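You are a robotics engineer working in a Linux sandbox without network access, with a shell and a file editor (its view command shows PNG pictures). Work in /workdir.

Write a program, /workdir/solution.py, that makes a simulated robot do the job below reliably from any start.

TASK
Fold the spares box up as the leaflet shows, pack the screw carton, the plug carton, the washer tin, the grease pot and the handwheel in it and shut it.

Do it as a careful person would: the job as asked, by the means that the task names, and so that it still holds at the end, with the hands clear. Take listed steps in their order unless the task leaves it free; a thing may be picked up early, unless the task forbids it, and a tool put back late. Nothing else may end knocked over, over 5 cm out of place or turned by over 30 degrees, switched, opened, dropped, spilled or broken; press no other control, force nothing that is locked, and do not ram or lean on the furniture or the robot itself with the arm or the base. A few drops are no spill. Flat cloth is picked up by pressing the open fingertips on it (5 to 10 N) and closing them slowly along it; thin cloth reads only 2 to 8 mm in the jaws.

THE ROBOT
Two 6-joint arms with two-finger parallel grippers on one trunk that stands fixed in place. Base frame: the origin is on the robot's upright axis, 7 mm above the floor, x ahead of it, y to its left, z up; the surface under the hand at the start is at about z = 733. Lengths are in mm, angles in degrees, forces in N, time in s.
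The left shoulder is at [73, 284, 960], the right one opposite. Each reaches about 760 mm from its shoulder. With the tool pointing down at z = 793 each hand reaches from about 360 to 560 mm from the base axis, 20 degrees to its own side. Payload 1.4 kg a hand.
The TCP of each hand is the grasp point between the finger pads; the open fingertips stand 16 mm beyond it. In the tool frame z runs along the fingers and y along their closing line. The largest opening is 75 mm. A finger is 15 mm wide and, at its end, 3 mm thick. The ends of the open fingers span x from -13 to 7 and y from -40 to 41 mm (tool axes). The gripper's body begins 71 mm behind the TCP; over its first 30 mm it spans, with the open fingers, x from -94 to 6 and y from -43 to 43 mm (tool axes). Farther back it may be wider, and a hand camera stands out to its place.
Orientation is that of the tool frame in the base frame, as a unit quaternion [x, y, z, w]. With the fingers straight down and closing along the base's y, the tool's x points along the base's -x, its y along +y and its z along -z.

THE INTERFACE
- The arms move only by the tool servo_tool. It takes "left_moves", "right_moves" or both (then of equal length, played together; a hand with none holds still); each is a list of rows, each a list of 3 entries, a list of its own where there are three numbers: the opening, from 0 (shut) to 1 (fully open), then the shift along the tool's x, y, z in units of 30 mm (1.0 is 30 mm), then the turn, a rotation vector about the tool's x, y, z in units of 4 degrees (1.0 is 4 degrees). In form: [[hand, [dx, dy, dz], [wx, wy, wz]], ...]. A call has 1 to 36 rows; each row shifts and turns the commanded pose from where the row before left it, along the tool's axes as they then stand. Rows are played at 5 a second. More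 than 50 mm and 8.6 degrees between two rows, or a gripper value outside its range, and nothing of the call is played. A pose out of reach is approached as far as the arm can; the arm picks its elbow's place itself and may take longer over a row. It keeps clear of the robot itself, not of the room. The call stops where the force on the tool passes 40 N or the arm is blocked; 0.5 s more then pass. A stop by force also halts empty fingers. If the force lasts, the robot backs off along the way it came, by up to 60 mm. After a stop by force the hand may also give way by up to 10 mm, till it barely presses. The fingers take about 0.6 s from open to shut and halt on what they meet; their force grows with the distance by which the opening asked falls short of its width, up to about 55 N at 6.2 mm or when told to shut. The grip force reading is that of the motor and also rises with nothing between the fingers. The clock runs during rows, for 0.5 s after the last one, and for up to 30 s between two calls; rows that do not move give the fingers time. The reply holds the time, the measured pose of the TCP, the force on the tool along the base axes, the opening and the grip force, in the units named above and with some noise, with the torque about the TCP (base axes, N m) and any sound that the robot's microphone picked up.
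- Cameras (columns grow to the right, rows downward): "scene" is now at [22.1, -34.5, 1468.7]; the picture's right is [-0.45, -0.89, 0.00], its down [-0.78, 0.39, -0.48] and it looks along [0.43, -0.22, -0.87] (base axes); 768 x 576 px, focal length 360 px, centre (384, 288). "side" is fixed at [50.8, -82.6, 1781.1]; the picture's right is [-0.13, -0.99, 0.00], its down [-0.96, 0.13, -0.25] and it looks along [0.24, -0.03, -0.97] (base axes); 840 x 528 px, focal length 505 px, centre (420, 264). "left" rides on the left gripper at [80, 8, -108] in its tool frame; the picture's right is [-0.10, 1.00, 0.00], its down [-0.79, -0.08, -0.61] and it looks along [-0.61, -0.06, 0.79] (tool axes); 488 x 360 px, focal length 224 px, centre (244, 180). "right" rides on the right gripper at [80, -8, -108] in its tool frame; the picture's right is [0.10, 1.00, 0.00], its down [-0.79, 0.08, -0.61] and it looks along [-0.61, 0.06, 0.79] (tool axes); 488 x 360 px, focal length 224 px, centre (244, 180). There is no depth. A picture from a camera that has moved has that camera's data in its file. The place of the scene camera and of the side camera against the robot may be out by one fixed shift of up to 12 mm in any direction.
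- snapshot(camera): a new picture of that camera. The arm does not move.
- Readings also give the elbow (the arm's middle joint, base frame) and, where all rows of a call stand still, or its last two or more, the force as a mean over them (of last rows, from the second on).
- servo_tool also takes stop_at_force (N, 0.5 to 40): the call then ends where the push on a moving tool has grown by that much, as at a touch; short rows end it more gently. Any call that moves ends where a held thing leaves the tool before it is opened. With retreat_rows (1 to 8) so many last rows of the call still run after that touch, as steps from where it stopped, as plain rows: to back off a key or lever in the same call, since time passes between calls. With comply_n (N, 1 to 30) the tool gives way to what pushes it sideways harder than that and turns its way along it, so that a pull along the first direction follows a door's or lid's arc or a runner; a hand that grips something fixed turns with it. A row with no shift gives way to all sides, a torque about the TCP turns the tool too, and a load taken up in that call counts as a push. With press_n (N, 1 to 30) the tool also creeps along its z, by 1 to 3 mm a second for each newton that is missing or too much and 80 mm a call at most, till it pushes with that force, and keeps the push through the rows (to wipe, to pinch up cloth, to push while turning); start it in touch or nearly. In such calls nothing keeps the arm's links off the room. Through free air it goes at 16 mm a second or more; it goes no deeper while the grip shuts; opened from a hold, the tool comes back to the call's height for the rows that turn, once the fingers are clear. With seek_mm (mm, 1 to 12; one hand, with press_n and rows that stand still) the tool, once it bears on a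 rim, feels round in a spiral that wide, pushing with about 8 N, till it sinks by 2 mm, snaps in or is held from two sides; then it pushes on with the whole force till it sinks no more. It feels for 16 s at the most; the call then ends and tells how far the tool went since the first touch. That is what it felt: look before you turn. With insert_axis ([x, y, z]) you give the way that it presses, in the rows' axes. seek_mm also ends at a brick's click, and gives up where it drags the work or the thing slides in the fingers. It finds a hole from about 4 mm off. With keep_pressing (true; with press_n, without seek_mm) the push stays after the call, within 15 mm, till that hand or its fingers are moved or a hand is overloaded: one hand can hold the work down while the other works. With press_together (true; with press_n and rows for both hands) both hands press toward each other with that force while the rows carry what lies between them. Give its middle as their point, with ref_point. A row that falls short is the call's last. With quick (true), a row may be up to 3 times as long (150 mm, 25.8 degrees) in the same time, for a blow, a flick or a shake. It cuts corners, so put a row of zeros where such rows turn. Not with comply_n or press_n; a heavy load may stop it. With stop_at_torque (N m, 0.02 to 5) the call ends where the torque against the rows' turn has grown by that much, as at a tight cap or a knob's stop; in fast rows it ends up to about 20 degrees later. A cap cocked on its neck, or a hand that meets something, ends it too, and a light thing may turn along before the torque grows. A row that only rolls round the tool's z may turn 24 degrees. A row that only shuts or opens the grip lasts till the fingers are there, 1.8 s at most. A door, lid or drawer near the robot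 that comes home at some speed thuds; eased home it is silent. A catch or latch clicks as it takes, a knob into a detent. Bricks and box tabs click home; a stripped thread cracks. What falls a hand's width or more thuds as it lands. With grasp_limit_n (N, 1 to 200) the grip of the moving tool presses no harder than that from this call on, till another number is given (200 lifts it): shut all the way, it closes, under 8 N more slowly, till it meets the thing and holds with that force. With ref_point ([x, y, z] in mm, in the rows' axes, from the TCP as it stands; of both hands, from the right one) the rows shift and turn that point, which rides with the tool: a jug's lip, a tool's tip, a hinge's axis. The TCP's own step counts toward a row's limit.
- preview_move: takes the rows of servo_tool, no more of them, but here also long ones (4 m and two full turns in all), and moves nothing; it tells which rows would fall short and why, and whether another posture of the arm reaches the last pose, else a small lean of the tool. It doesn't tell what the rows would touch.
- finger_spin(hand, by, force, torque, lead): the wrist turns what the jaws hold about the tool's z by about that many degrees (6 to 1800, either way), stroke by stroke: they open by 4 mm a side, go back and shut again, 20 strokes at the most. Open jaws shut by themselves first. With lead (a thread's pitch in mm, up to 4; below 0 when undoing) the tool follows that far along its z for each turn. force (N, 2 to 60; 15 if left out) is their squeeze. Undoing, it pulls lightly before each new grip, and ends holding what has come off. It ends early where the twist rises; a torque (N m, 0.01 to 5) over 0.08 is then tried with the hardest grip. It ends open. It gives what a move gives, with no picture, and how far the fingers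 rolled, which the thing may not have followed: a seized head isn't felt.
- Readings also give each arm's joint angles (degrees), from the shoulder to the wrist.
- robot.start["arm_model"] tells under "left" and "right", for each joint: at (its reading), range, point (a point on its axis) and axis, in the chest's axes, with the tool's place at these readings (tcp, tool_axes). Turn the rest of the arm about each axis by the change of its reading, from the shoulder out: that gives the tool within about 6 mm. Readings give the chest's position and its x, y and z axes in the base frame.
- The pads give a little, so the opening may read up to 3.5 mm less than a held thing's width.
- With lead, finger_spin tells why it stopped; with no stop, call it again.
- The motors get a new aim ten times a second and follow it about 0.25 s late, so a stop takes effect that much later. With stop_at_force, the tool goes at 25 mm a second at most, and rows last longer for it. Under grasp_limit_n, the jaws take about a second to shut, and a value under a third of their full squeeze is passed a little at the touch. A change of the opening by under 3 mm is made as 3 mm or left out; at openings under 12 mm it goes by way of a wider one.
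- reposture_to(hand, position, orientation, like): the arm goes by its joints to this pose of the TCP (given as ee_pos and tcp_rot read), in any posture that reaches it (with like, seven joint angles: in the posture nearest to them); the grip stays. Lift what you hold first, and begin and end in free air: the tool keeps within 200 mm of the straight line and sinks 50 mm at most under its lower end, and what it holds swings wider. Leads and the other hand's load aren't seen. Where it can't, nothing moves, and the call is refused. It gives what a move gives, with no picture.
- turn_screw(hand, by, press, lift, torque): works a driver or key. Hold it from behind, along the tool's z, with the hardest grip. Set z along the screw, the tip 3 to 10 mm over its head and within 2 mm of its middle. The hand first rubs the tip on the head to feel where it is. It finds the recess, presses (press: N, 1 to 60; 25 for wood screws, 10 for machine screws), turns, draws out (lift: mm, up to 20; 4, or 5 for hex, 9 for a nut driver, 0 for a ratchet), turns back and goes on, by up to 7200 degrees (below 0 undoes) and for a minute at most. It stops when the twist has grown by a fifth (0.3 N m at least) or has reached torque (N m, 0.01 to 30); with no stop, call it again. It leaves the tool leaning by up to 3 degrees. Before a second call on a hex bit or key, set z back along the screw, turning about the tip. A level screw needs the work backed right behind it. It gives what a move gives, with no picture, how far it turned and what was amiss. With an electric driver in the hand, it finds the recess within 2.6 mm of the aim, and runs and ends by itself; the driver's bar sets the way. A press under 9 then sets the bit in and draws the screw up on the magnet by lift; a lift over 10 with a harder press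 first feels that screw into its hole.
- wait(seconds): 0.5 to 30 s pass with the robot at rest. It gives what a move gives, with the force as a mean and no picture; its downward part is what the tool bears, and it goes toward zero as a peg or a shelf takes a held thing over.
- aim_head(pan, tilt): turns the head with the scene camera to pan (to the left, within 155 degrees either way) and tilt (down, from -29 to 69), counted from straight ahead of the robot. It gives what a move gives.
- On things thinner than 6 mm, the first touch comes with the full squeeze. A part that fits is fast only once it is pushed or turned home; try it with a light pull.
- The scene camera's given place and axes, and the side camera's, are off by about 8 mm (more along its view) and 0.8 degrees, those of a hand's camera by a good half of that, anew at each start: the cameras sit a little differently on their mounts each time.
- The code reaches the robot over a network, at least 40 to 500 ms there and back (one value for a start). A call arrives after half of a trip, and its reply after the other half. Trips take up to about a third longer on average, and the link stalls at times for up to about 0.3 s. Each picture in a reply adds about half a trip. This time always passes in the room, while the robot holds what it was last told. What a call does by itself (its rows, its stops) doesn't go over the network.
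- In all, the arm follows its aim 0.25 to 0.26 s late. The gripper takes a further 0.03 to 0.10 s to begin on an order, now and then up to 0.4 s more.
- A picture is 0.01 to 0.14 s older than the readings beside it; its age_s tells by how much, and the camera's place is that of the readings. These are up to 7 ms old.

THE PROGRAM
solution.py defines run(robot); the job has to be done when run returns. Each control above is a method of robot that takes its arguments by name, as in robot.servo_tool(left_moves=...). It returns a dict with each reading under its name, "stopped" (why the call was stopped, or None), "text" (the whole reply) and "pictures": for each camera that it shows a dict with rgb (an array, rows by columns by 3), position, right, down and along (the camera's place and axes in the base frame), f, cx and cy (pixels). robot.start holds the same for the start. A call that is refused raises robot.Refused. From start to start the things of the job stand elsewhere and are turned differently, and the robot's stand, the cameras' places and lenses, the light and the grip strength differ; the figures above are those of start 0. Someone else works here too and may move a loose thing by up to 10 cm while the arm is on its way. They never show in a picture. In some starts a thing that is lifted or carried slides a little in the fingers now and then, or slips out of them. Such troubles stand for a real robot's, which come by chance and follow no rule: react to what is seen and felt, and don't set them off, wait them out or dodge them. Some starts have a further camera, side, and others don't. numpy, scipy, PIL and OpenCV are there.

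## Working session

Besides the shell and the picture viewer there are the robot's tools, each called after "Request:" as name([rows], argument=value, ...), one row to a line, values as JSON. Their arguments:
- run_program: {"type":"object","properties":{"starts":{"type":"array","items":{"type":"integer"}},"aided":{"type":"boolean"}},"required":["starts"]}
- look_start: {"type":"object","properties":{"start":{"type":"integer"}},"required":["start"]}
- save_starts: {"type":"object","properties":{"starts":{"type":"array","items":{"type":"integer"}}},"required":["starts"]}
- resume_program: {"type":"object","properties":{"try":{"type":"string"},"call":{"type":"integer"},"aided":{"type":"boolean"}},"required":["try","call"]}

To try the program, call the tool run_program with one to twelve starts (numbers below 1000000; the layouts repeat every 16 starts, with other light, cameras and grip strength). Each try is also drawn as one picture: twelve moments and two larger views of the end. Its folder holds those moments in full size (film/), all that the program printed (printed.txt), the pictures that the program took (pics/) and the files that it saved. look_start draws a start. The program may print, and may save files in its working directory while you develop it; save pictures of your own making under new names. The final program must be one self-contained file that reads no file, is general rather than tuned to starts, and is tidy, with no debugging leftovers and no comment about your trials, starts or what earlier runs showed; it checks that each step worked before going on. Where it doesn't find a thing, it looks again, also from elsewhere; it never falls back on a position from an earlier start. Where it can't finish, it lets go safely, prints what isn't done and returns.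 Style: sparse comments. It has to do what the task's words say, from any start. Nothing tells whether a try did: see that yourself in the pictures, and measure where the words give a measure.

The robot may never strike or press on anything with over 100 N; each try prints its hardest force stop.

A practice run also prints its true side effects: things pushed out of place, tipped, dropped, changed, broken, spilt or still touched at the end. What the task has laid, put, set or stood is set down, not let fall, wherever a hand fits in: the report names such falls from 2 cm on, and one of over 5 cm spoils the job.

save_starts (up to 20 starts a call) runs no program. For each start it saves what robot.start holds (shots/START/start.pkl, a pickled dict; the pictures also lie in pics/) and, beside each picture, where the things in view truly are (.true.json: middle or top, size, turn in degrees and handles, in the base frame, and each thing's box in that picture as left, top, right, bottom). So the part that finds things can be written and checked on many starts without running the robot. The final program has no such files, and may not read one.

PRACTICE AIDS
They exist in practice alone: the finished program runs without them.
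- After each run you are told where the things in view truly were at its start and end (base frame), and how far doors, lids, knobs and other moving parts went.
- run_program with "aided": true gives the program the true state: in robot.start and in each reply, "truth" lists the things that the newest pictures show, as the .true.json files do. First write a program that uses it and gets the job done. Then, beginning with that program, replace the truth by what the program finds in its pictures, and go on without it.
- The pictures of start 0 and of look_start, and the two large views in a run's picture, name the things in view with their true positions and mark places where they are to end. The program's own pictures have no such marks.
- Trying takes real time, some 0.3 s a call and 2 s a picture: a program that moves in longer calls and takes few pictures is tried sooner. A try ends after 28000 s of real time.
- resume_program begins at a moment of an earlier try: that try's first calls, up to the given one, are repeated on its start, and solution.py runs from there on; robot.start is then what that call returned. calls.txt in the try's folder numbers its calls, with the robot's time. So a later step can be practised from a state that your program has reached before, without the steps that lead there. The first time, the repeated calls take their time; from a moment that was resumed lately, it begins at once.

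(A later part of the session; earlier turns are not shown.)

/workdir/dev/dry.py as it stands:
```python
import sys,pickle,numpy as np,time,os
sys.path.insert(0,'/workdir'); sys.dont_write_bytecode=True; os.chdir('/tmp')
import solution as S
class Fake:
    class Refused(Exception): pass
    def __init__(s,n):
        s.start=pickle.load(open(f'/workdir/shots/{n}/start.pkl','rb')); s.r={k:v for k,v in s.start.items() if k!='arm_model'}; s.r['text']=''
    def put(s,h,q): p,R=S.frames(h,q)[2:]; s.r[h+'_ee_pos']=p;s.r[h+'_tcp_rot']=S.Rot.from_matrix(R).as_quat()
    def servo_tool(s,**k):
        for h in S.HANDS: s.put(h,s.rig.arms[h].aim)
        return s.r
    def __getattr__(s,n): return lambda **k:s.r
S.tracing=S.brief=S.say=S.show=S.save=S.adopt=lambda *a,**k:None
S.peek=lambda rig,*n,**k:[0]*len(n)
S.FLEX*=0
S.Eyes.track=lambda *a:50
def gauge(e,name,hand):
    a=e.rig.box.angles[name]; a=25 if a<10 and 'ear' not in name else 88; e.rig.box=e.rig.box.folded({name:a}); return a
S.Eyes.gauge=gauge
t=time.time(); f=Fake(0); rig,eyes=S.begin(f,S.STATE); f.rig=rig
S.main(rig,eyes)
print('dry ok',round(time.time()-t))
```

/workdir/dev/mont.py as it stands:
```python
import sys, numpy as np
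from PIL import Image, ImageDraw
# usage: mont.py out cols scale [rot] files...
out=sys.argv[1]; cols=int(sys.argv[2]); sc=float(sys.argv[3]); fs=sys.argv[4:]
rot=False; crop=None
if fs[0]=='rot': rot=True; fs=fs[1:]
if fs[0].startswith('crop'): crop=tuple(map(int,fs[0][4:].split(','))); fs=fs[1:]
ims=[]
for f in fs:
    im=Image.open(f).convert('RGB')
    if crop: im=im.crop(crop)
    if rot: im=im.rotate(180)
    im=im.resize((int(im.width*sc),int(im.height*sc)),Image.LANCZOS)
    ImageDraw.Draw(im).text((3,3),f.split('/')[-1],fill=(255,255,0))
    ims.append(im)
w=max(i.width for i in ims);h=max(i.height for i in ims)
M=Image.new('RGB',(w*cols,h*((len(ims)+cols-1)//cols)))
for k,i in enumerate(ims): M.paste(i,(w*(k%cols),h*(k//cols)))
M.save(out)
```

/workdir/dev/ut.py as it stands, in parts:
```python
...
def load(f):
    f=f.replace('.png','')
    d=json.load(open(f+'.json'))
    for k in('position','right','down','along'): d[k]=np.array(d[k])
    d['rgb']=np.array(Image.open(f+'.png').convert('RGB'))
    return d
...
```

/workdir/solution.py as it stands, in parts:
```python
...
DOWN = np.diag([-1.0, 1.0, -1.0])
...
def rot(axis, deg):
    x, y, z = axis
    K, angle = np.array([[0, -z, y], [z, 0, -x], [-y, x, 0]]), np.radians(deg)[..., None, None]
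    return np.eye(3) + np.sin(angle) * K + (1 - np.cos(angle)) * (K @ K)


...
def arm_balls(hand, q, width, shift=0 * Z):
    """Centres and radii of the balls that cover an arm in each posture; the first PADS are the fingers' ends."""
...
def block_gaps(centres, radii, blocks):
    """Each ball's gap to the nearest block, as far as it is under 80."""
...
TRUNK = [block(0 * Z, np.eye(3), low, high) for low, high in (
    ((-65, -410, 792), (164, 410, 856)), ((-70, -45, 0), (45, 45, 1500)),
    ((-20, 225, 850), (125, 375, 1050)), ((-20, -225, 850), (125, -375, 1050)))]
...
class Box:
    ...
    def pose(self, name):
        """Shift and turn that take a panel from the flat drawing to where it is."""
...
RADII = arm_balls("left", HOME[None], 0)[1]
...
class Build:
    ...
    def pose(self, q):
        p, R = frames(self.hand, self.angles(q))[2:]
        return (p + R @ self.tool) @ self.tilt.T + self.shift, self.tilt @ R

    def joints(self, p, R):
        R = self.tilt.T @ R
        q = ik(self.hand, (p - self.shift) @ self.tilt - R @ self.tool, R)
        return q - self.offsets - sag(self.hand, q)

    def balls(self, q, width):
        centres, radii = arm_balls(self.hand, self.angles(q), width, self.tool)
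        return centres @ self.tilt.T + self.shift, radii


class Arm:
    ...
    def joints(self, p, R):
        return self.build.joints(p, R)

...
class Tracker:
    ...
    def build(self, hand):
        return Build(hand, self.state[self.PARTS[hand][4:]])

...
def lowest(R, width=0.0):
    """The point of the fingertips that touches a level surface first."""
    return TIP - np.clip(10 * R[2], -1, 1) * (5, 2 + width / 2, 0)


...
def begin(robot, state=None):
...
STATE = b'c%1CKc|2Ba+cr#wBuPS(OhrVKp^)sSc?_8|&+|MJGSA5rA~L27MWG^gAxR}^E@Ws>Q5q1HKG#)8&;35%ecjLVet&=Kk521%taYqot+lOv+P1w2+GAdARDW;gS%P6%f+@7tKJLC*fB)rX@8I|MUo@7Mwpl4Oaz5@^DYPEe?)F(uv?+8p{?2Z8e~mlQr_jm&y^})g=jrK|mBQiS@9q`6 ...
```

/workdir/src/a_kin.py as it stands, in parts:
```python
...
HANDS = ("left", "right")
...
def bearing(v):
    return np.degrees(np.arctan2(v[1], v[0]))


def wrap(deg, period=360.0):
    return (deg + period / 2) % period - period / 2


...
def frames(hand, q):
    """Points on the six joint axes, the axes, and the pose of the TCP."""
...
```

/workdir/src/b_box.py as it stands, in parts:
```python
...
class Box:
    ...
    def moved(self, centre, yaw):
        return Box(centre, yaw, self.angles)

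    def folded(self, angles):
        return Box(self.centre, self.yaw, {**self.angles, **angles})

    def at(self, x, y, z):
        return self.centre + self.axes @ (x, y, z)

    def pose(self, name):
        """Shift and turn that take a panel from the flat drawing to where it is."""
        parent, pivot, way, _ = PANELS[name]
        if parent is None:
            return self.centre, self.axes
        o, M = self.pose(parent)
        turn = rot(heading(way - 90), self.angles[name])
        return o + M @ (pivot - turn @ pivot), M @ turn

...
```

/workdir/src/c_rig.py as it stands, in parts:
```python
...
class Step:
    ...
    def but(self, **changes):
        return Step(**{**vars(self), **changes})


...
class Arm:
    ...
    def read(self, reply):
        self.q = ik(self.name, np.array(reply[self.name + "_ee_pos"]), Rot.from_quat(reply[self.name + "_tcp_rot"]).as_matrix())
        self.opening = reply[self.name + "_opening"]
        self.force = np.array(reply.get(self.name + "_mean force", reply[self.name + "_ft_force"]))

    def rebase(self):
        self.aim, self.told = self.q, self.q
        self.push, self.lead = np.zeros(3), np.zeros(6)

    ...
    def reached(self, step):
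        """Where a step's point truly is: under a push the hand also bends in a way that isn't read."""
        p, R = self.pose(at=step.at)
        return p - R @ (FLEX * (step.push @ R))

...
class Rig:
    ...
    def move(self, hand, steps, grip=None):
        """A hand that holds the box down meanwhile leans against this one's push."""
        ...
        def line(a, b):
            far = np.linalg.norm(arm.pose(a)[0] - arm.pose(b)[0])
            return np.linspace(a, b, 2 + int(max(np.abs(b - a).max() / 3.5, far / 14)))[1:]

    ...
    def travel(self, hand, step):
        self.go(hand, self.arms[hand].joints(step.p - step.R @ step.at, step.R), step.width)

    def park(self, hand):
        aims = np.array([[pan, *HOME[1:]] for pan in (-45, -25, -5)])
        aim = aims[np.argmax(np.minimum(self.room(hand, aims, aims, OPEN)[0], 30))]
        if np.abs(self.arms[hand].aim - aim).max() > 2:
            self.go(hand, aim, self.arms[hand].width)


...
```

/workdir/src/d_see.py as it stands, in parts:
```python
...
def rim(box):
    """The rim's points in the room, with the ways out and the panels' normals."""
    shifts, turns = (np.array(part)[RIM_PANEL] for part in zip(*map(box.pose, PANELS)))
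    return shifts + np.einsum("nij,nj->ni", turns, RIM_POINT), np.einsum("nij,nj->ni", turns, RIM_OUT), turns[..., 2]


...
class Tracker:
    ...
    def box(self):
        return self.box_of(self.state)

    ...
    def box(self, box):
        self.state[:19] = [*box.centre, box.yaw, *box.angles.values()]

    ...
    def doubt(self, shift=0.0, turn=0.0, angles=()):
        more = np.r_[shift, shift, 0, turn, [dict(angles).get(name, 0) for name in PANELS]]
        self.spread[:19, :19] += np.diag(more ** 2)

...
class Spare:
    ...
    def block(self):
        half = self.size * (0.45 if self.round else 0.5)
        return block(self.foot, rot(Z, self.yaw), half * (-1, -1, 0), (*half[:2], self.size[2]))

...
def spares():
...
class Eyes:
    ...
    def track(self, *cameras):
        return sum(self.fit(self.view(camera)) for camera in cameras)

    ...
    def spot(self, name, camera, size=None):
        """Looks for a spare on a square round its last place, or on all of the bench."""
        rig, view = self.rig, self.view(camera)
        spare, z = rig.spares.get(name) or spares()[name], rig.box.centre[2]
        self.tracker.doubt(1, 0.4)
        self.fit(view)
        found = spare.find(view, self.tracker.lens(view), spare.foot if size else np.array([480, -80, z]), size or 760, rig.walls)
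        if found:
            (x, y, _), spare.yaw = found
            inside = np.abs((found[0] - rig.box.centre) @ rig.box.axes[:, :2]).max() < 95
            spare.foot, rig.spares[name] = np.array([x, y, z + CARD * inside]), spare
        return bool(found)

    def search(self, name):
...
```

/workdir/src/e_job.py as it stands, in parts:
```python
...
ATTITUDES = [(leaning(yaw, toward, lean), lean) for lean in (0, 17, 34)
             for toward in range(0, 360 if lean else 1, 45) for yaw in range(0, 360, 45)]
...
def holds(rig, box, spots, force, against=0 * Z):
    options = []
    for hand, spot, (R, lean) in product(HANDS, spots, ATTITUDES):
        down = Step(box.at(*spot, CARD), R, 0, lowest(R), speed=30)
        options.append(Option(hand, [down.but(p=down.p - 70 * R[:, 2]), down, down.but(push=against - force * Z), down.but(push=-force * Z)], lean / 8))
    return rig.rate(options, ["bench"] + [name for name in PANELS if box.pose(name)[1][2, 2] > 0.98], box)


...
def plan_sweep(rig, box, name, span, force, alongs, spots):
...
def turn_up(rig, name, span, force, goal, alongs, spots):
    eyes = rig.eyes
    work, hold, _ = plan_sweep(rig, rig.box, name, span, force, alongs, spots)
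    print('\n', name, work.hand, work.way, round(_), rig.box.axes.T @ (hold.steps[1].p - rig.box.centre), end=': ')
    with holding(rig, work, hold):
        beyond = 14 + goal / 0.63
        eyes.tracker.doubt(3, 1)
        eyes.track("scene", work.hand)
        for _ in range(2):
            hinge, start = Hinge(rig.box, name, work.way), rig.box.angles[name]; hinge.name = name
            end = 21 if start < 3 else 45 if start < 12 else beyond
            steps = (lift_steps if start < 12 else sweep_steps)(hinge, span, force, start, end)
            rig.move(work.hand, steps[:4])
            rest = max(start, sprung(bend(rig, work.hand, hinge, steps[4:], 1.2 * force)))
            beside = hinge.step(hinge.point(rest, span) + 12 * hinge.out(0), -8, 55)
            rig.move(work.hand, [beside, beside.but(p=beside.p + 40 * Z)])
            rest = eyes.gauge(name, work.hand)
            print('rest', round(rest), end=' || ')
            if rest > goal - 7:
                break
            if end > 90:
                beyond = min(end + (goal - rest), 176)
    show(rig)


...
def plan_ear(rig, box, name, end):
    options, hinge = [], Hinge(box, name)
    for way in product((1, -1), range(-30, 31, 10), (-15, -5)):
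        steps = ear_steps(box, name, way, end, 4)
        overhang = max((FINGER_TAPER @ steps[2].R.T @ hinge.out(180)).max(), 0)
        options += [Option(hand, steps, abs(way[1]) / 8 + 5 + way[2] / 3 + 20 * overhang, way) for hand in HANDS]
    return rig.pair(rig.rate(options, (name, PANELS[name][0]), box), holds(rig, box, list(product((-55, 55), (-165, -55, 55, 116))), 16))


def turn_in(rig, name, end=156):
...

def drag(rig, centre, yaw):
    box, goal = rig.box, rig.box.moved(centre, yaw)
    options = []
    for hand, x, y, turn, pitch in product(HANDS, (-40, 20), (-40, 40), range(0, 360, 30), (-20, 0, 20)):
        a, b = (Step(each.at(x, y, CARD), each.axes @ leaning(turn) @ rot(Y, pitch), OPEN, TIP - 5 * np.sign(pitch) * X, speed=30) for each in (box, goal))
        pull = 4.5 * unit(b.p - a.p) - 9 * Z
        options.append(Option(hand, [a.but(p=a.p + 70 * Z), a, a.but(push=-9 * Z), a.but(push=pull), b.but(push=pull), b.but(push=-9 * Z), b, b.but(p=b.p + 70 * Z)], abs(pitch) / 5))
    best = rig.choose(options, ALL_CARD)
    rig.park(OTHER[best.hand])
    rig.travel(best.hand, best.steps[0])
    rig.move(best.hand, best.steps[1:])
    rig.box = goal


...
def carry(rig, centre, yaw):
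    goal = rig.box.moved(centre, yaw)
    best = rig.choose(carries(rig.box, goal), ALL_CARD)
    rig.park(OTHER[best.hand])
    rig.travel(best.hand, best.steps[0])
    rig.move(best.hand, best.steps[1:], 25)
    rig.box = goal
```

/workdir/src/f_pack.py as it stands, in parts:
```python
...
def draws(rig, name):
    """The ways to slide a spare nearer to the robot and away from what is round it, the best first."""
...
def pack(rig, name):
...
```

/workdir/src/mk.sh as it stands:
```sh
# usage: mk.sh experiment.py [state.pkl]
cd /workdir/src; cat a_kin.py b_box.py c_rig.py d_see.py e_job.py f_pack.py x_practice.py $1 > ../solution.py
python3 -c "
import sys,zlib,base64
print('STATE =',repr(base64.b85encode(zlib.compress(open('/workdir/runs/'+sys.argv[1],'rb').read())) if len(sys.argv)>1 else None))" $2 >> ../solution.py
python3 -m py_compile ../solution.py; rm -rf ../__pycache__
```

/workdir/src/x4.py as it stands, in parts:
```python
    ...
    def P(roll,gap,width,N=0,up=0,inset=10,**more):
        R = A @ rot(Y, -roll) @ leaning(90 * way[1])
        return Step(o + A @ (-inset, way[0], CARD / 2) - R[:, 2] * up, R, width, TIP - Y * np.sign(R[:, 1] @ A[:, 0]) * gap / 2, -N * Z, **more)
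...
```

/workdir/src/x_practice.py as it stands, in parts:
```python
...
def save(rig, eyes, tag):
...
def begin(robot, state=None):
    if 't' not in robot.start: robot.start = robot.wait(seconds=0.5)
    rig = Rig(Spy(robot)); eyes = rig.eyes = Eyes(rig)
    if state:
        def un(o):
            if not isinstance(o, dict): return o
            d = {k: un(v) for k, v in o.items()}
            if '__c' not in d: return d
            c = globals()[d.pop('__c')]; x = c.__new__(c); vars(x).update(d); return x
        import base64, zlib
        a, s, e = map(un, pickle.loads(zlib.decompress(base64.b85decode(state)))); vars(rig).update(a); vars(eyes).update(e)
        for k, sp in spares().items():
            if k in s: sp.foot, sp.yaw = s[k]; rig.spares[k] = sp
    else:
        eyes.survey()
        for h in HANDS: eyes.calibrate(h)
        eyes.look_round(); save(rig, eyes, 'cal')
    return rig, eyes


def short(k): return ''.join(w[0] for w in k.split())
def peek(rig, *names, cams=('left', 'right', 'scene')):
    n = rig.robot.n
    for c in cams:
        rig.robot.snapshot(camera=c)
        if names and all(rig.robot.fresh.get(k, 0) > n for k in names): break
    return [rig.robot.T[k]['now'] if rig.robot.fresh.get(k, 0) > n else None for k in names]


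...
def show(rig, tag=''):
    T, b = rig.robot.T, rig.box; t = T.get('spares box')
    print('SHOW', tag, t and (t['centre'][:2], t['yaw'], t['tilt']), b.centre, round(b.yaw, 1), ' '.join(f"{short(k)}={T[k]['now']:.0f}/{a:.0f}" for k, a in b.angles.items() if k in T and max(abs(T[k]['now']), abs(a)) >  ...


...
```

Request:
resume_program(try="070_start12", call=637, aided=true)

```text
start 12: the program ran to its end; ended at 1157 s after 13 calls; force stops 0; side effects: none; picture: runs/073_start12/film.png
truly, at the start (base frame, mm): spares box middle [340.0, 34.0, 742.0], turned 44.0 degrees; screw carton middle [490.0, -228.0, 752.0], turned -105.0 degrees; spares box inside top [339.0, 35.0, 744.0], turned 44.0 degrees; plug carton middle [673.0, -34.0, 752.0], turned -43.0 degrees; washer tin middle [559.0, -162.0, 751.0], turned 178.0 degrees; grease pot middle [594.0, -225.0, 753.0], turned -139.0 degrees; handwheel middle [603.0, 69.0, 753.0], turned 52.0 degrees; spares box back wall middle [259.0, 117.0, 742.0], turned to -0.0 degrees (shut 90.0, open 0.0); spares box left front ear middle [332.0, -138.0, 742.0], turned to -0.0 degrees (shut 90.0, open 0.0); spares box right side middle [430.0, 122.0, 742.0], turned to 0.0 degrees (shut 90.0, open 0.0); spares box right back ear middle [349.0, 205.0, 742.0], turned to 0.0 degrees (shut 90.0, open 0.0); leaflet middle [459.0, 287.0, 888.0], turned -51.0 degrees; spares box left side middle [250.0, -54.0, 742.0], turned to 0.0 degrees (shut 90.0, open 0.0); spares box left back ear middle [169.0, 29.0, 742.0], turned to 0.0 degrees (shut 90.0, open 0.0); spares box front wall middle [421.0, -49.0, 742.0], turned to -0.0 degrees (shut 90.0, open 0.0); spares box lid middle [181.0, 196.0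, 742.0], turned to 0.0 degrees (shut 90.0, open 0.0)
truly, at the end (base frame, mm): spares box middle [348.0, 30.0, 742.0], turned 49.0 degrees; screw carton middle [291.0, 21.0, 755.0], turned -128.0 degrees; spares box inside top [347.0, 31.0, 744.0], turned 49.0 degrees; plug carton middle [707.0, 36.0, 752.0], turned -2.0 degrees; washer tin middle [332.0, -34.0, 754.0], turned -102.0 degrees; grease pot middle [367.0, 4.0, 756.0], turned -90.0 degrees; handwheel middle [405.0, 46.0, 756.0], turned 41.0 degrees; spares box right lid wing middle [250.0, 268.0, 742.0], turned to 0.0 degrees (shut 90.0, open 0.0); leaflet middle [459.0, 287.0, 888.0], turned -51.0 degrees; spares box right back ear middle [344.0, 191.0, 767.0], turned to -41.1 degrees (shut 90.0, open 0.0); spares box lid middle [177.0, 178.0, 742.0], turned to -0.0 degrees (shut 90.0, open 0.0); spares box lid flap middle [96.0, 248.0, 742.0], turned to 0.0 degrees (shut 90.0, open 0.0); spares box back wall middle [261.0, 106.0, 742.0], turned to 0.0 degrees (shut 90.0, open 0.0); spares box left side middle [282.0, -47.0, 767.0], turned to 90.2 degrees (shut 90.0, open 0.0); spares box right side middle [415.0, 106.0, 767.0], turned to 90.2 degrees (shut 90.0, open 0.0); spares box left lid wing middle [98.0, 93.0, 742.0], turned to 0.0 degrees (shut 90.0, open 0.0)
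truly, parts that move: spares box back wall turns from 90 (shut) to 0 (open) degrees: -0 at the start, -0 to -0 on the way, 0 at the end; spares box left front ear turns from 90 (shut) to 0 (open) degrees: -0 at the start, -0 to -0 on the way, -0 at the end; spares box right side turns from 90 (shut) to 0 (open) degrees: 0 at the start, 0 to 90.2 on the way, 90.2 at the end; spares box right back ear turns from 90 (shut) to 0 (open) degrees: 0 at the start, -41.1 to 0 on the way, -41.1 at the end; spares box left side turns from 90 (shut) to 0 (open) degrees: 0 at the start, 0 to 90.2 on the way, 90.2 at the end; spares box left back ear turns from 90 (shut) to 0 (open) degrees: 0 at the start, 0 to 0 on the way, 0 at the end; spares box front wall turns from 90 (shut) to 0 (open) degrees: -0 at the start, -0 to 89.5 on the way, 89.5 at the end; spares box lid turns from 90 (shut) to 0 (open) degrees: 0 at the start, 0 to 0 on the way, -0 at the end
lookr [-4. -5.] 0.88 0.3 unseen at [ 198.6 -301.7   -3. ] 0.76
<err@13>

ERR Failed('the plug carton could not be packed') ['main:1455', 'pack:1328']
```

```bash
cd /workdir/src; cat > x10.py <<'EOF'


def main(rig, eyes):
    name='plug carton'; eyes.search(name); s=rig.spares[name]; print(s.foot,s.yaw)
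    plan=draws(rig,name)[0]; h=plan.hand; arm=rig.arms[h]; rig.travel(h,plan.steps[0]); eyes.spot(name,h,100); print(s.foot,s.yaw)
    plan=[p for p in draws(rig,name) if p.hand==h][0]; rig.travel(h,plan.steps[0]); d=plan.way
    print(h,d.p-s.foot,'skew',wrap(bearing(d.R[:,1])-s.yaw,180),d.R[2],d.width)
    rig.move(h,[d]); print(d.p-arm.reached(d),arm.force,arm.q); peek(rig)
    d=d.but(push=np.clip(0.15 * (d.p - arm.reached(d)), -2, 2) - 2 * Z); rig.move(h,[d]); print(d.p-arm.reached(d),arm.force)
    for w in (60,50,40): rig.move(h,[d.but(width=w,hold=3)],14); peek(rig,cams=[h]); print(arm.opening,rig.robot.T[name]['centre'],rig.robot.T[name]['yaw'])
EOF
sh mk.sh x10.py 070_start12/err.pkl
```

```text
(no output)
```

Request:
resume_program(try="070_start12", call=637, aided=true)

```text
start 12: the program ran to its end; ended at 1150 s after 18 calls; force stops 0; side effects: none; picture: runs/074_start12/film.png
truly, at the start (base frame, mm): spares box middle [340.0, 34.0, 742.0], turned 44.0 degrees; screw carton middle [490.0, -228.0, 752.0], turned -105.0 degrees; spares box inside top [339.0, 35.0, 744.0], turned 44.0 degrees; plug carton middle [673.0, -34.0, 752.0], turned -43.0 degrees; washer tin middle [559.0, -162.0, 751.0], turned 178.0 degrees; grease pot middle [594.0, -225.0, 753.0], turned -139.0 degrees; handwheel middle [603.0, 69.0, 753.0], turned 52.0 degrees; spares box back wall middle [259.0, 117.0, 742.0], turned to -0.0 degrees (shut 90.0, open 0.0); spares box left front ear middle [332.0, -138.0, 742.0], turned to -0.0 degrees (shut 90.0, open 0.0); spares box right side middle [430.0, 122.0, 742.0], turned to 0.0 degrees (shut 90.0, open 0.0); spares box right back ear middle [349.0, 205.0, 742.0], turned to 0.0 degrees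 (shut 90.0, open 0.0); leaflet middle [459.0, 287.0, 888.0], turned -51.0 degrees; spares box left side middle [250.0, -54.0, 742.0], turned to 0.0 degrees (shut 90.0, open 0.0); spares box left back ear middle [169.0, 29.0, 742.0], turned to 0.0 degrees (shut 90.0, open 0.0); spares box front wall middle [421.0, -49.0, 742.0], turned to -0.0 degrees (shut 90.0, open 0.0); spares box lid middle [181.0, 196.0, 742.0], turned to 0.0 degrees (shut 90.0, open 0.0)
truly, at the end (base frame, mm): spares box middle [348.0, 30.0, 742.0], turned 49.0 degrees; screw carton middle [291.0, 21.0, 755.0], turned -128.0 degrees; spares box inside top [347.0, 31.0, 744.0], turned 49.0 degrees; plug carton middle [689.0, 26.0, 752.0], turned -23.0 degrees; washer tin middle [332.0, -34.0, 754.0], turned -102.0 degrees; grease pot middle [367.0, 4.0, 756.0], turned -90.0 degrees; handwheel middle [405.0, 46.0, 756.0], turned 41.0 degrees; spares box right front ear middle [463.0, 26.0, 767.0], turned to 89.6 degrees (shut 90.0, open 0.0); spares box right lid wing middle [250.0, 268.0, 742.0], turned to 0.0 degrees (shut 90.0, open 0.0); leaflet middle [459.0, 287.0, 888.0], turned -51.0 degrees; spares box right back ear middle [344.0, 191.0, 767.0], turned to -41.1 degrees (shut 90.0, open 0.0); spares box front wall middle [418.0, -31.0, 767.0], turned to 89.5 degrees (shut 90.0, open 0.0); spares box wall top middle [415.0, -28.0, 792.0], turned to 79.5 degrees (shut 90.0, open 0.0); spares box inner wall middle [413.0, -26.0, 768.0], turned to 99.5 degrees (shut 90.0, open 0.0); spares box lid middle [177.0, 178.0, 742.0], turned to -0.0 degrees (shut 90.0, open 0.0); spares box right side middle [415.0, 106.0, 767.0], turned to 90.2 degrees (shut 90.0, open 0.0)
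truly, parts that move: spares box back wall turns from 90 (shut) to 0 (open) degrees: -0 at the start, -0 to -0 on the way, 0 at the end; spares box left front ear turns from 90 (shut) to 0 (open) degrees: -0 at the start, -0 to -0 on the way, -0 at the end; spares box right side turns from 90 (shut) to 0 (open) degrees: 0 at the start, 0 to 90.2 on the way, 90.2 at the end; spares box right back ear turns from 90 (shut) to 0 (open) degrees: 0 at the start, -41.1 to 0 on the way, -41.1 at the end; spares box left side turns from 90 (shut) to 0 (open) degrees: 0 at the start, 0 to 90.2 on the way, 90.2 at the end; spares box left back ear turns from 90 (shut) to 0 (open) degrees: 0 at the start, 0 to 0 on the way, 0 at the end; spares box front wall turns from 90 (shut) to 0 (open) degrees: -0 at the start, -0 to 89.5 on the way, 89.5 at the end; spares box lid turns from 90 (shut) to 0 (open) degrees: 0 at the start, 0 to 0 on the way, -0 at the end
[690.    1.  739.9] 128
[682.   -6.  739.8] 132
right [ 0.  0. 12.] skew 2.842170943040401e-14 [-0.8  0.  -0.6] 75.0
[  8.6 -23.3  11.9] [-8.7 -3.9  7.4] [24.  79.8 42.   6.6 72.3 -7.7]
[  6.3 -19.2  11.6] [-6.  -1.3  8.4]
59.1 [690.0, 23.0, 752.0] -22.0
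50.4 [689.0, 24.0, 752.0] -23.0
41.7 [689.0, 26.0, 752.0] -23.0
```

```bash
cd /workdir/runs/074_start12/pics; python3 ../../../dev/mont.py /workdir/v/m.png 3 0.9 $(ls *right.png | tail -5)
```

```text
(no output)
```

View /workdir/v/m.png

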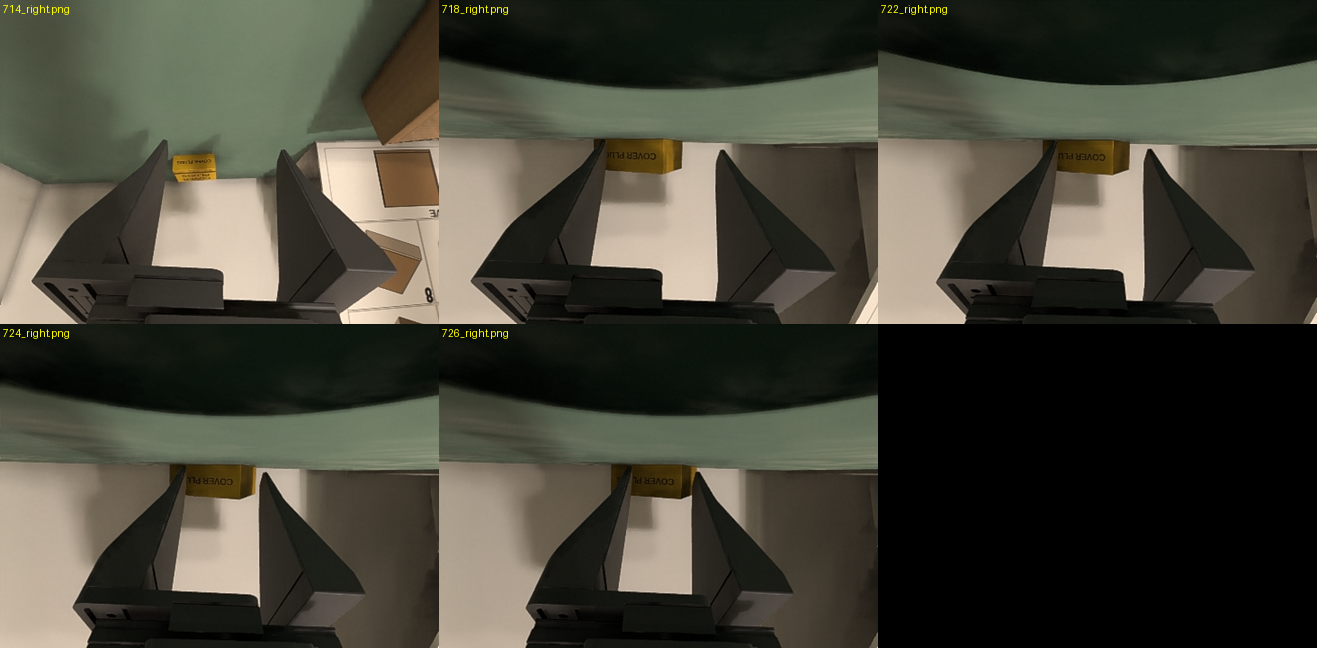

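```bash
cd /workdir/dev; cat > S.py <<'EOF'
import sys,pickle,numpy as np,os
sys.path.insert(0,'/workdir'); sys.dont_write_bytecode=True
from solution import *
import solution
class _F:
    class Refused(Exception): pass
    start=pickle.load(open('/workdir/shots/0/start.pkl','rb'))
rig,eyes=begin(_F,STATE)
EOF
python3 - <<'EOF'
from S import *
a=rig.arms['right']; print(a.build.offsets)
for yaw in (42,):
    R=rot(Z,yaw)@DOWN@rot(Y,-56); p=np.array([682,-6,751.8]); q=a.joints(p-R@lowest(R),R); print(q.round(1))
    q=np.array([24,79.8,42,6.6,72.3,-7.7]); p,R=a.pose(q,lowest(R)); print(p,R[:,2],bearing(R[:,2]),np.degrees(np.arccos(-R[2,2])),a.pose(q,np.array([80,-8,-108]))[0])
    b=a.build.balls(q[None],75); z=b[0][0,:,2]-b[1]; print(z.round()); print(block_gaps(arm_balls('right',q[None],75)[0][0],RADII,TRUNK[:1]).round()[-15:])
EOF
```

```text
[-0.3 -1.  -0.2 -3.6  0.1  0.1]
[ 22.3  76.   47.5   4.6  73.4 -11.6]
[673.   20.1 741.1] [ 0.6  0.6 -0.6] 45.15037239668044 55.91431740194022 [572.  -83.9 748.1]
[745. 739. 751. 745. 760. 754. 760. 754. 775. 769. 770. 763. 791. 785. 778. 771. 808. 800. 821. 814. 851. 843. 797. 790. 793. 825. 818. 821. 854. 847. 850. 823. 845. 798. 766. 733. 865. 904. 882.
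 921. 904. 914. 923. 933. 942. 952. 961. 958. 951. 944. 937.]
[80. 80. 80. 80. 80. 80. 80. 80. 80. 80. 80. 80. 80. 80. 80.]
```

```bash
cd /workdir/src; python3 - <<'EOF'
s=open('x_practice.py').read()
s=s.replace('''rig.spares[k] = sp
''','''rig.spares[k] = sp
        if robot.start['t'] > 1:
            for h, a in rig.arms.items():
                q = a.q; a.read(robot.start)
                if np.abs(a.q - q).max() > 1:
                    print('RESYNC', h, a.q - q); a.rebase(); p, R = frames(h, a.q)[2:]
                    a.read(rig.robot.reposture_to(hand=h, position=list(p), orientation=list(Rot.from_matrix(R).as_quat())))
''')
open('x_practice.py','w').write(s)
EOF
cat > x10.py <<'EOF'


def main(rig, eyes):
    eyes.search('plug carton')
    pack(rig, 'plug carton')
    for h in HANDS: rig.park(h)
    eyes.gauge('lid', 'left'); show(rig)
    save(rig, eyes, 'packed')
EOF
sh mk.sh x10.py 070_start12/err.pkl
```

```text
(no output)
```

Request:
resume_program(try="070_start12", call=637, aided=true)

```text
start 12: the program ran to its end; ended at 1192 s after 33 calls; force stops 0; side effects: none; picture: runs/075_start12/film.png
truly, at the start (base frame, mm): spares box middle [340.0, 34.0, 742.0], turned 44.0 degrees; screw carton middle [490.0, -228.0, 752.0], turned -105.0 degrees; spares box inside top [339.0, 35.0, 744.0], turned 44.0 degrees; plug carton middle [673.0, -34.0, 752.0], turned -43.0 degrees; washer tin middle [559.0, -162.0, 751.0], turned 178.0 degrees; grease pot middle [594.0, -225.0, 753.0], turned -139.0 degrees; handwheel middle [603.0, 69.0, 753.0], turned 52.0 degrees; spares box back wall middle [259.0, 117.0, 742.0], turned to -0.0 degrees (shut 90.0, open 0.0); spares box left front ear middle [332.0, -138.0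, 742.0], turned to -0.0 degrees (shut 90.0, open 0.0); spares box right side middle [430.0, 122.0, 742.0], turned to 0.0 degrees (shut 90.0, open 0.0); spares box right back ear middle [349.0, 205.0, 742.0], turned to 0.0 degrees (shut 90.0, open 0.0); leaflet middle [459.0, 287.0, 888.0], turned -51.0 degrees; spares box left side middle [250.0, -54.0, 742.0], turned to 0.0 degrees (shut 90.0, open 0.0); spares box left back ear middle [169.0, 29.0, 742.0], turned to 0.0 degrees (shut 90.0, open 0.0); spares box front wall middle [421.0, -49.0, 742.0], turned to -0.0 degrees (shut 90.0, open 0.0); spares box lid middle [181.0, 196.0, 742.0], turned to 0.0 degrees (shut 90.0, open 0.0)
truly, at the end (base frame, mm): spares box middle [348.0, 30.0, 742.0], turned 49.0 degrees; screw carton middle [291.0, 21.0, 755.0], turned -128.0 degrees; spares box inside top [347.0, 31.0, 744.0], turned 49.0 degrees; plug carton middle [347.0, 81.0, 755.0], turned -131.0 degrees; washer tin middle [332.0, -34.0, 754.0], turned -102.0 degrees; grease pot middle [367.0, 4.0, 756.0], turned -90.0 degrees; handwheel middle [405.0, 46.0, 756.0], turned 41.0 degrees; spares box right lid wing middle [250.0, 268.0, 742.0], turned to 0.0 degrees (shut 90.0, open 0.0); leaflet middle [459.0, 287.0, 888.0], turned -51.0 degrees; spares box right back ear middle [344.0, 191.0, 767.0], turned to -41.1 degrees (shut 90.0, open 0.0); spares box lid middle [177.0, 178.0, 742.0], turned to -0.0 degrees (shut 90.0, open 0.0); spares box lid flap middle [96.0, 248.0, 742.0], turned to 0.0 degrees (shut 90.0, open 0.0); spares box back wall middle [261.0, 106.0, 742.0], turned to 0.0 degrees (shut 90.0, open 0.0); spares box right side middle [415.0, 106.0, 767.0], turned to 90.2 degrees (shut 90.0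, open 0.0); spares box left side middle [282.0, -47.0, 767.0], turned to 90.2 degrees (shut 90.0, open 0.0); spares box left lid wing middle [98.0, 93.0, 742.0], turned to 0.0 degrees (shut 90.0, open 0.0)
truly, parts that move: spares box back wall turns from 90 (shut) to 0 (open) degrees: -0 at the start, -0 to -0 on the way, 0 at the end; spares box left front ear turns from 90 (shut) to 0 (open) degrees: -0 at the start, -0 to -0 on the way, -0 at the end; spares box right side turns from 90 (shut) to 0 (open) degrees: 0 at the start, 0 to 90.2 on the way, 90.2 at the end; spares box right back ear turns from 90 (shut) to 0 (open) degrees: 0 at the start, -41.1 to 0 on the way, -41.1 at the end; spares box left side turns from 90 (shut) to 0 (open) degrees: 0 at the start, 0 to 90.2 on the way, 90.2 at the end; spares box left back ear turns from 90 (shut) to 0 (open) degrees: 0 at the start, -41.6 to 0 on the way, -41.6 at the end; spares box front wall turns from 90 (shut) to 0 (open) degrees: -0 at the start, -0 to 89.5 on the way, 89.5 at the end; spares box lid turns from 90 (shut) to 0 (open) degrees: 0 at the start, 0 to 0 on the way, -0 at the end
RESYNC right [  0.9  12.6 -17.8  11.5  -2.9   2.3]
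lookr [-5. -6.] 0.88 52.9 at [  31.3 -295.3   -3. ] 0.87
lookr [2. 2.] 0.93 52.9 52.9 52.9 at [-3.7 -6.6 -0. ] 0.89
SHOW  ([348.0, 30.0], 49.0, 0) [360.7  24.7 739.9] 49.0 fw=90/90 wt=80/79 iw=100/100 ls=90/90 lbe=-42/-42 rs=90/90 rfe=90/88 rbe=-41/-40
<packed@33>
```

```bash
cd /workdir/src; python3 - <<'EOF'
s=open('e_job.py').read()
s=s.replace('''def drag(rig''','''def places(rig):
    """The places on the bench to which the box can be slid in a straight line."""
    box, (middle, axes, half) = rig.box, rig.bench[0]
    points = (rim(box)[0][::3] - box.centre) @ box.axes
    things = rig.walls + TRUNK + [spare.block() for spare in rig.spares.values() if not box.holds(spare.foot)]
    goals = np.array([(x, y, box.centre[2], yaw) for x, y, yaw in product(range(240, 580, 20), range(-340, 200, 20), range(-40, 91, 10))])
    goals = goals[(goals[:, :3] - middle) @ axes[:, 0] > 80 - half[0]]
    least = min(block_gaps(box.centre + points @ box.axes.T, 0, things).min() - 1, 10)
    for share in np.linspace(1, 0.1, 10):
        poses = share * goals + (1 - share) * np.r_[box.centre, box.yaw]
        gaps = block_gaps(poses[:, None, :3] + points @ rot(Z, -poses[:, 3]), 0, things)
        goals = goals[gaps.min(1) > (10 if share == 1 else least)]
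    return [box.moved(goal[:3], goal[3]) for goal in goals]


def drag(rig''')
s=s.replace('''    options = []
    for hand, spot, (R, lean) in product(HANDS, spots, ATTITUDES):''','''    options, (middle, axes, half) = [], rig.bench[0]
    spots = [spot for spot in spots if (box.at(*spot, 0) - middle) @ axes[:, 0] > 20 - half[0]]
    for hand, spot, (R, lean) in product(HANDS, spots, ATTITUDES):''')
open('e_job.py','w').write(s)
s=open('b_box.py').read()
s=s.replace('''    def pose(self''','''    def holds(self, p):
        return np.abs((p - self.centre) @ self.axes[:, :2]).max() < 95

    def pose(self''')
open('b_box.py','w').write(s)
s=open('d_see.py').read()
s=s.replace('''            inside = np.abs((found[0] - rig.box.centre) @ rig.box.axes[:, :2]).max() < 95
''','').replace("CARD * inside","CARD * rig.box.holds(found[0])")
open('d_see.py','w').write(s)
EOF
sh mk.sh x10.py 075_start12/packed.pkl; cd ../dev; cat > t4.py <<'EOF'
from S import *
import time
rig.spares={}
t=time.time(); P=places(rig); print(len(P),time.time()-t)
rng=np.random.default_rng(int(sys.argv[1]))
LID=list(product((-50,0,50),(170,225,280)))
for k in rng.permutation(len(P)):
    b=P[k]
    if b.at(0,228,0)[0]<270: continue
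    out=[]; t0=time.time()
    for f in (lambda:plan_ear(rig,b,'left back ear',160),lambda:plan_ear(rig,b,'right back ear',160),lambda:plan_sweep(rig,b,'left lid wing',41.5,7.1,(-50,-15,20),LID),lambda:plan_sweep(rig,b,'right lid wing',41.5,7.1,(50,15,-20),LID),lambda:plan_sweep(rig,b,'lid flap',42,7.9,(-45,0,45),LID)):
        try: out.append('%4.0f'%f()[2])
        except Failed: out.append('   -')
    print(b.centre[:2],b.yaw,b.at(0,228,0)[:2].round(),*out,'t%.1f'%(time.time()-t0),flush=True)
    if time.time()-t>45: break
EOF
export OMP_NUM_THREADS=1; python3 t4.py 0 > /tmp/a & python3 t4.py 1 > /tmp/b; wait; cat /tmp/a /tmp/b | sort -t']' -k2 -n | awk 'NR%2' | head -50
```

```text
674 1.7391891479492188
[ 420. -200.] 10.0 [380.  25.]  -31    -  -40    -  -13 t2.2
[ 400. -120.] 20.0 [322.  94.]  -47  -27    -  -42  -14 t1.9
[ 420. -160.] 30.0 [306.  37.]  -37  -26    -  -33  -19 t2.1
[ 500. -200.] 30.0 [386.  -3.]  -30    -  -28  -34  -13 t5.6
[ 560. -260.] 30.0 [446. -63.]  -57    -  -20  -43  -18 t2.4
[ 540. -160.] 40.0 [393.  15.]  -27    -  -27  -45  -14 t3.5
[420. -20.] 40.0 [273. 155.]  -36  -49    -  -52  -33 t2.8
[ 480. -200.] 50.0 [305. -53.]  -28  -26  -41  -31  -27 t2.2
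[ 540. -220.] 50.0 [365. -73.]  -30    -  -18  -19  -16 t2.1
[500. -80.] 50.0 [325.  67.]  -22    -  -40  -32  -20 t2.4
[ 500. -120.] 60.0 [303.  -6.]  -30  -27  -38  -34  -30 t4.4
[ 540. -180.] 60.0 [343. -66.]  -28  -29  -22  -24  -23 t2.3
[ 500. -100.] 70.0 [286. -22.]  -29  -27  -40  -46    - t2.4
[ 520. -100.] 70.0 [306. -22.]  -28  -26  -29  -35    - t2.2
[ 520. -260.] 80.0 [ 295. -220.]  -25    -  -39    -    - t0.8
[500. -40.] 80.0 [275.  -0.]  -28  -27  -40  -46    - t2.4
[ 560. -140.] 90.0 [ 332. -140.]  -24  -29  -22  -22    - t1.8
[500. -40.] 90.0 [272. -40.]  -24  -26  -51  -34    - t1.8
```

```bash
cd /workdir/src; sed -i 's/for _ in range(2):\n            hinge, start/X/' e_job.py; python3 - <<'EOF'
s=open('e_job.py').read()
s=s.replace("for _ in range(2):\n            hinge, start","for _ in range(7):\n            hinge, start").replace("rest > goal - 7","rest > goal - 3")
open('e_job.py','w').write(s)
EOF
cat > x11.py <<'EOF'


def slide(rig, x, y, yaw):
    c = np.array([x, y, rig.box.centre[2]])
    for _ in range(3):
        if np.linalg.norm(c - rig.box.centre) < 12 and abs(yaw - rig.box.yaw) < 4: break
        carry(rig, c, yaw); rig.eyes.tracker.doubt(15, 8)
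        for hand in HANDS: rig.park(hand)
        print('drag', rig.eyes.track('scene'), (rig.box.centre - c)[:2].round(), round(rig.box.yaw - yaw), end=' ')


def main(rig, eyes):
    LID = list(product((-50, 0, 50), (170, 225, 280)))
    slide(rig, 525, -170, 58)
    turn_in(rig, 'left back ear', 160); turn_in(rig, 'right back ear', 160); save(rig, eyes, 'bears')
    turn_up(rig, 'right lid wing', 41.5, 7.1, 91, (50, 15, -20), LID)
    turn_up(rig, 'left lid wing', 41.5, 7.1, 91, (-50, -15, 20), LID); save(rig, eyes, 'wings')
    turn_up(rig, 'lid flap', 42, 7.9, 80, (-45, 0, 45), LID); save(rig, eyes, 'flap')
EOF
sh mk.sh x11.py 075_start12/packed.pkl; python3 ../dev/dry.py | cut -c1-150
```

```text
drag 50 [0. 0.] 0 
 left back ear right (1, 20, -5) 11 -28: peak 159 more 2.5 n14 
 right back ear left (-1, -30, -5) 9 -27: peak 158 more 2.6 n14 Traceback (most recent call last):
  File "/workdir/src/../dev/dry.py", line 21, in <module>
    S.main(rig,eyes)
    ~~~~~~^^^^^^^^^^
  File "/workdir/solution.py", line 1490, in main
    turn_up(rig, 'right lid wing', 41.5, 7.1, 91, (50, 15, -20), LID)
    ~~~~~~~^^^^^^^^^^^^^^^^^^^^^^^^^^^^^^^^^^^^^^^^^^^^^^^^^^^^^^^^^^
  File "/workdir/solution.py", line 1131, in turn_up
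    work, hold, _ = plan_sweep(rig, rig.box, name, span, force, alongs, spots)
                    ~~~~~~~~~~^^^^^^^^^^^^^^^^^^^^^^^^^^^^^^^^^^^^^^^^^^^^^^^^
  File "/workdir/solution.py", line 1126, in plan_sweep
    return rig.pair(rig.rate(options, ALL_CARD, box), holds(rig, box, spots, 19, 1.4 * force * box.crease(name)[1][:, 0]))
           ~~~~~~~~^^^^^^^^^^^^^^^^^^^^^^^^^^^^^^^^^^^^^^^^^^^^^^^^^^^^^^^^^^^^^^^^^^^^^^^^^^^^^^^^^^^^^^^^^^^^^^^^^^^^^^^
  File "/workdir/solution.py", line 477, in pair
    raise Failed("the two hands cannot get there together")
solution.Failed: the two hands cannot get there together
```

```bash
cd /workdir/dev; python3 - <<'EOF'
from S import *
print(rig.spares['plug carton'].foot)
LID=list(product((-50,0,50),(170,225,280)))
for sp in (1,0):
  if not sp: rig.spares={}
  for pose in ((525,-170,58),(540,-220,50)):
    b=rig.box.moved([*pose[:2],740],pose[2]).folded({'left back ear':88,'right back ear':88})
    for name,al in (('right lid wing',(50,15,-20)),('left lid wing',(-50,-15,20))):
        try: w,h,m=plan_sweep(rig,b,name,41.5,7.1,al,LID); print(pose,name,w.hand,w.way,round(m))
        except Failed: print(pose,name,'-')
EOF
```

```text
[361.4  75.7 742.9]
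(525, -170, 58) right lid wing -
(525, -170, 58) left lid wing right (20, 1, -10) -46
(540, -220, 50) right lid wing left (-20, -1, -10) -28
(540, -220, 50) left lid wing right (20, 1, 0) -25
(525, -170, 58) right lid wing left (15, -1, -10) -23
(525, -170, 58) left lid wing right (20, 1, -10) -18
(540, -220, 50) right lid wing left (15, -1, -30) -23
(540, -220, 50) left lid wing right (20, 1, 0) -16
```

```bash
cd /workdir/src; sed -i 's/    slide(rig, 525, -170, 58)/    rig.spares = {}; slide(rig, 525, -170, 58)/' x11.py; sed -i 's/list(product((-55, 55), (-165, -55, 55, 116))), 16/list(product((-55, 55), (-165, -55, 55, 116) if rig.spares else (116, 170))), 16/' e_job.py; sh mk.sh x11.py 075_start12/packed.pkl; python3 ../dev/dry.py | cut -c1-150
```

```text
drag 50 [0. 0.] 0 
 left back ear right (1, 30, -5) 9 -25: peak 159 more 2.4 n14 
 right back ear left (-1, -30, -5) 9 -25: peak 158 more 2.6 n14 
 right lid wing left (15, -1, -10) -23 [-50. 225.   3.]: peak 20 more 0.5 n4 rest 25 || peak 157 more 2.3 n11 rest 88 || peak 161 more 1.1 n6 rest 88 
 left lid wing right (20, 1, -10) -33 [ 50. 225.   3.]: peak 20 more 0.4 n4 rest 25 || peak 158 more 0.9 n11 rest 88 || peak 161 more 0.5 n6 rest 88 |
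 lid flap left (-45, -1, 30) -42 [  0. 170.   3.]: peak 21 more 0.3 n4 rest 25 || peak 141 more -0.2 n9 rest 88 || dry ok 5
```

Request:
resume_program(try="075_start12", call=670, aided=true)

```text
start 12: the program ran to its end; ended at 1648 s after 287 calls; force stops 1, the hardest at 42 N; side effects: spares lid is still touched; picture: runs/076_start12/film.png
truly, at the start (base frame, mm): spares box middle [340.0, 34.0, 742.0], turned 44.0 degrees; screw carton middle [490.0, -228.0, 752.0], turned -105.0 degrees; spares box inside top [339.0, 35.0, 744.0], turned 44.0 degrees; plug carton middle [673.0, -34.0, 752.0], turned -43.0 degrees; washer tin middle [559.0, -162.0, 751.0], turned 178.0 degrees; grease pot middle [594.0, -225.0, 753.0], turned -139.0 degrees; handwheel middle [603.0, 69.0, 753.0], turned 52.0 degrees; spares box back wall middle [259.0, 117.0, 742.0], turned to -0.0 degrees (shut 90.0, open 0.0); spares box left front ear middle [332.0, -138.0, 742.0], turned to -0.0 degrees (shut 90.0, open 0.0); spares box right side middle [430.0, 122.0, 742.0], turned to 0.0 degrees (shut 90.0, open 0.0); spares box right back ear middle [349.0, 205.0, 742.0], turned to 0.0 degrees (shut 90.0, open 0.0); leaflet middle [459.0, 287.0, 888.0], turned -51.0 degrees; spares box left side middle [250.0, -54.0, 742.0], turned to 0.0 degrees (shut 90.0, open 0.0); spares box left back ear middle [169.0, 29.0, 742.0], turned to 0.0 degrees (shut 90.0, open 0.0); spares box front wall middle [421.0, -49.0, 742.0], turned to -0.0 degrees (shut 90.0, open 0.0); spares box lid middle [181.0, 196.0, 742.0], turned to 0.0 degrees (shut 90.0, open 0.0)
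truly, at the end (base frame, mm): spares box middle [528.0, -186.0, 742.0], turned 54.0 degrees; screw carton middle [483.0, -212.0, 755.0], turned -111.0 degrees; spares box inside top [527.0, -185.0, 744.0], turned 54.0 degrees; plug carton middle [527.0, -135.0, 755.0], turned -138.0 degrees; washer tin middle [517.0, -248.0, 754.0], turned -96.0 degrees; grease pot middle [545.0, -204.0, 756.0], turned -85.0 degrees; handwheel middle [579.0, -158.0, 756.0], turned 46.0 degrees; spares box lid flap middle [257.0, 8.0, 742.0], turned to 0.0 degrees (shut 90.0, open 0.0); spares box lid middle [343.0, -54.0, 742.0], turned to 0.0 degrees (shut 90.0, open 0.0); spares box back wall middle [434.0, -118.0, 742.0], turned to -0.0 degrees (shut 90.0, open 0.0); spares box left lid wing middle [285.0, -129.0, 761.0], turned to 95.4 degrees (shut 90.0, open 0.0); spares box left back ear middle [411.0, -193.0, 767.0], turned to 84.5 degrees (shut 90.0, open 0.0); spares box right back ear middle [500.0, -74.0, 767.0], turned to 90.0 degrees (shut 90.0, open 0.0); spares box right lid wing middle [405.0, 38.0, 756.0], turned to 46.9 degrees (shut 90.0, open 0.0); spares box left side middle [469.0, -268.0, 767.0], turned to 90.2 degrees (shut 90.0, open 0.0); spares box right side middle [587.0, -103.0, 767.0], turned to 90.0 degrees (shut 90.0, open 0.0)
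truly, parts that move: spares box back wall turns from 90 (shut) to 0 (open) degrees: -0 at the start, -0 to -0 on the way, -0 at the end; spares box left front ear turns from 90 (shut) to 0 (open) degrees: -0 at the start, -0 to 89.6 on the way, 89.6 at the end; spares box right side turns from 90 (shut) to 0 (open) degrees: 0 at the start, 0 to 90.2 on the way, 90 at the end; spares box right back ear turns from 90 (shut) to 0 (open) degrees: 0 at the start, -41.1 to 168.6 on the way, 90 at the end; spares box left side turns from 90 (shut) to 0 (open) degrees: 0 at the start, 0 to 90.3 on the way, 90.2 at the end; spares box left back ear turns from 90 (shut) to 0 (open) degrees: 0 at the start, -41.6 to 161.8 on the way, 84.5 at the end; spares box front wall turns from 90 (shut) to 0 (open) degrees: -0 at the start, -0 to 89.5 on the way, 89.5 at the end; spares box lid turns from 90 (shut) to 0 (open) degrees: 0 at the start, 0 to 0.1 on the way, 0 at the end
drag 116 [-4.  1.] 0 
 left back ear right (1, 30, -5) 9 -25: peak 160 more 0.6 n14 162 r32 y2 a160 F1,0,2 H27 | SHOW  ([515.0, -173.0], 58.0, 0) [ 529.  -178.6  740.1] 58.0 wt=80/80 iw=100/100 ls=90/91 lfe=90/90 lbe=85/85 rs=90/90 rbe=-41/-41

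 right back ear left (-1, -30, -5) 9 -26: peak 162 more 1.4 n16 168 r31 y-0 a162 F6,1,2 H24 | SHOW  ([514.0, -172.0], 58.0, 0) [ 528.1 -177.6  739.8] 58.0 wt=80/79 iw=100/100 ls=90/90 lfe=90/90 lbe=85/85 rs=90/90 rfe=90/90 rbe=90/91
<bears@73>

 right lid wing left (15, -1, 0) -23 [-50. 225.   3.]: peak 34 more 4.1 n8 41 r37 y29 a42 F-17,-3,10 H29 | rest 34 || slip 0 [ 22.5 -14.9  -7.2] rest 47 || slip 0 [ 21.7 -16.   -6.7] rest 48 || slip 0 [ 21.2 -15.8  -6.8] rest 47 || slip 0 [ 20.9 -15.1  -6. ] rest 48 || slip 0 [ 19.9 -13.9  -6.8] rest 47 || slip 0 [ 18.4 -14.6  -7.7] rest 47 || SHOW  ([517.0, -168.0], 57.0, 0) [ 532.3 -173.7  739.6] 56.4 wt=80/80 iw=100/99 ls=90/90 lfe=90/90 lbe=85/85 rs=90/90 rlw=47/47 rfe=90/89 rbe=90/90

 left lid wing right (20, 1, -10) -23 [ 50. 225.   3.]: peak 24 more 0.4 n4 30 r35 y25 a29 F-16,-2,8 H34 | rest 13 || peak 163 more -6.8 n12 165 r29 y21 a161 F1,0,6 H31 | rest 88 || peak 167 more -8.5 n6 170 r25 y23 a165 F0,-2,5 H29 | rest 96 || SHOW  ([520.0, -171.0], 57.0, 0) [ 535.6 -176.8  739.4] 57.1 wt=80/80 iw=100/99 ls=90/90 llw=96/96 lfe=90/90 lbe=85/85 rs=90/90 rlw=47/47 rfe=90/90 rbe=90/90
<wings@222>

 lid flap left (-45, -1, 10) -37 [ -0. 170.   3.]: peak 19 more -0.0 n4 12 r32 y-40 a23 F-17,-1,6 H26 | rest 0 || peak 19 more -0.8 n4 11 r32 y-40 a24 F-17,-0,5 H25 | rest 0 || peak 18 more -0.2 n4 11 r32 y-40 a22 F-15,-1,5 H26 | rest 0 || peak 19 more -0.1 n4 13 r32 y-41 a24 F-15,0,6 H25 | rest 0 || [287 STOP stopped in row 17 (right hand): the force on the tool passed its limit at 42 N (the readings are from after th] <err@287>

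ERR Failed('the arms were stopped: stopped in row 17 (right hand): the force on the tool passed its limit at 42 N (the readings are from after the stop); the commanded pose is now the measured one') ['main:1492', 'turn_up:1141', 'move:402', 'play:393']
```

```bash
cd /workdir/runs/076_start12/pics; ls *.png | sed -n 10,26p | tr '\n' ' '; python3 ../../../dev/mont.py /workdir/v/m.png 4 0.8 $(ls *.png | sed -n 10,21p | grep -v scene | head -8)
```

```text
743_left.png 749_scene.png 754_scene.png 756_right.png 772_right.png 775_scene.png 777_left.png 779_right.png 787_scene.png 789_left.png 807_left.png 810_scene.png 812_right.png 814_left.png 821_scene.png 823_left.png 833_left.png 
```

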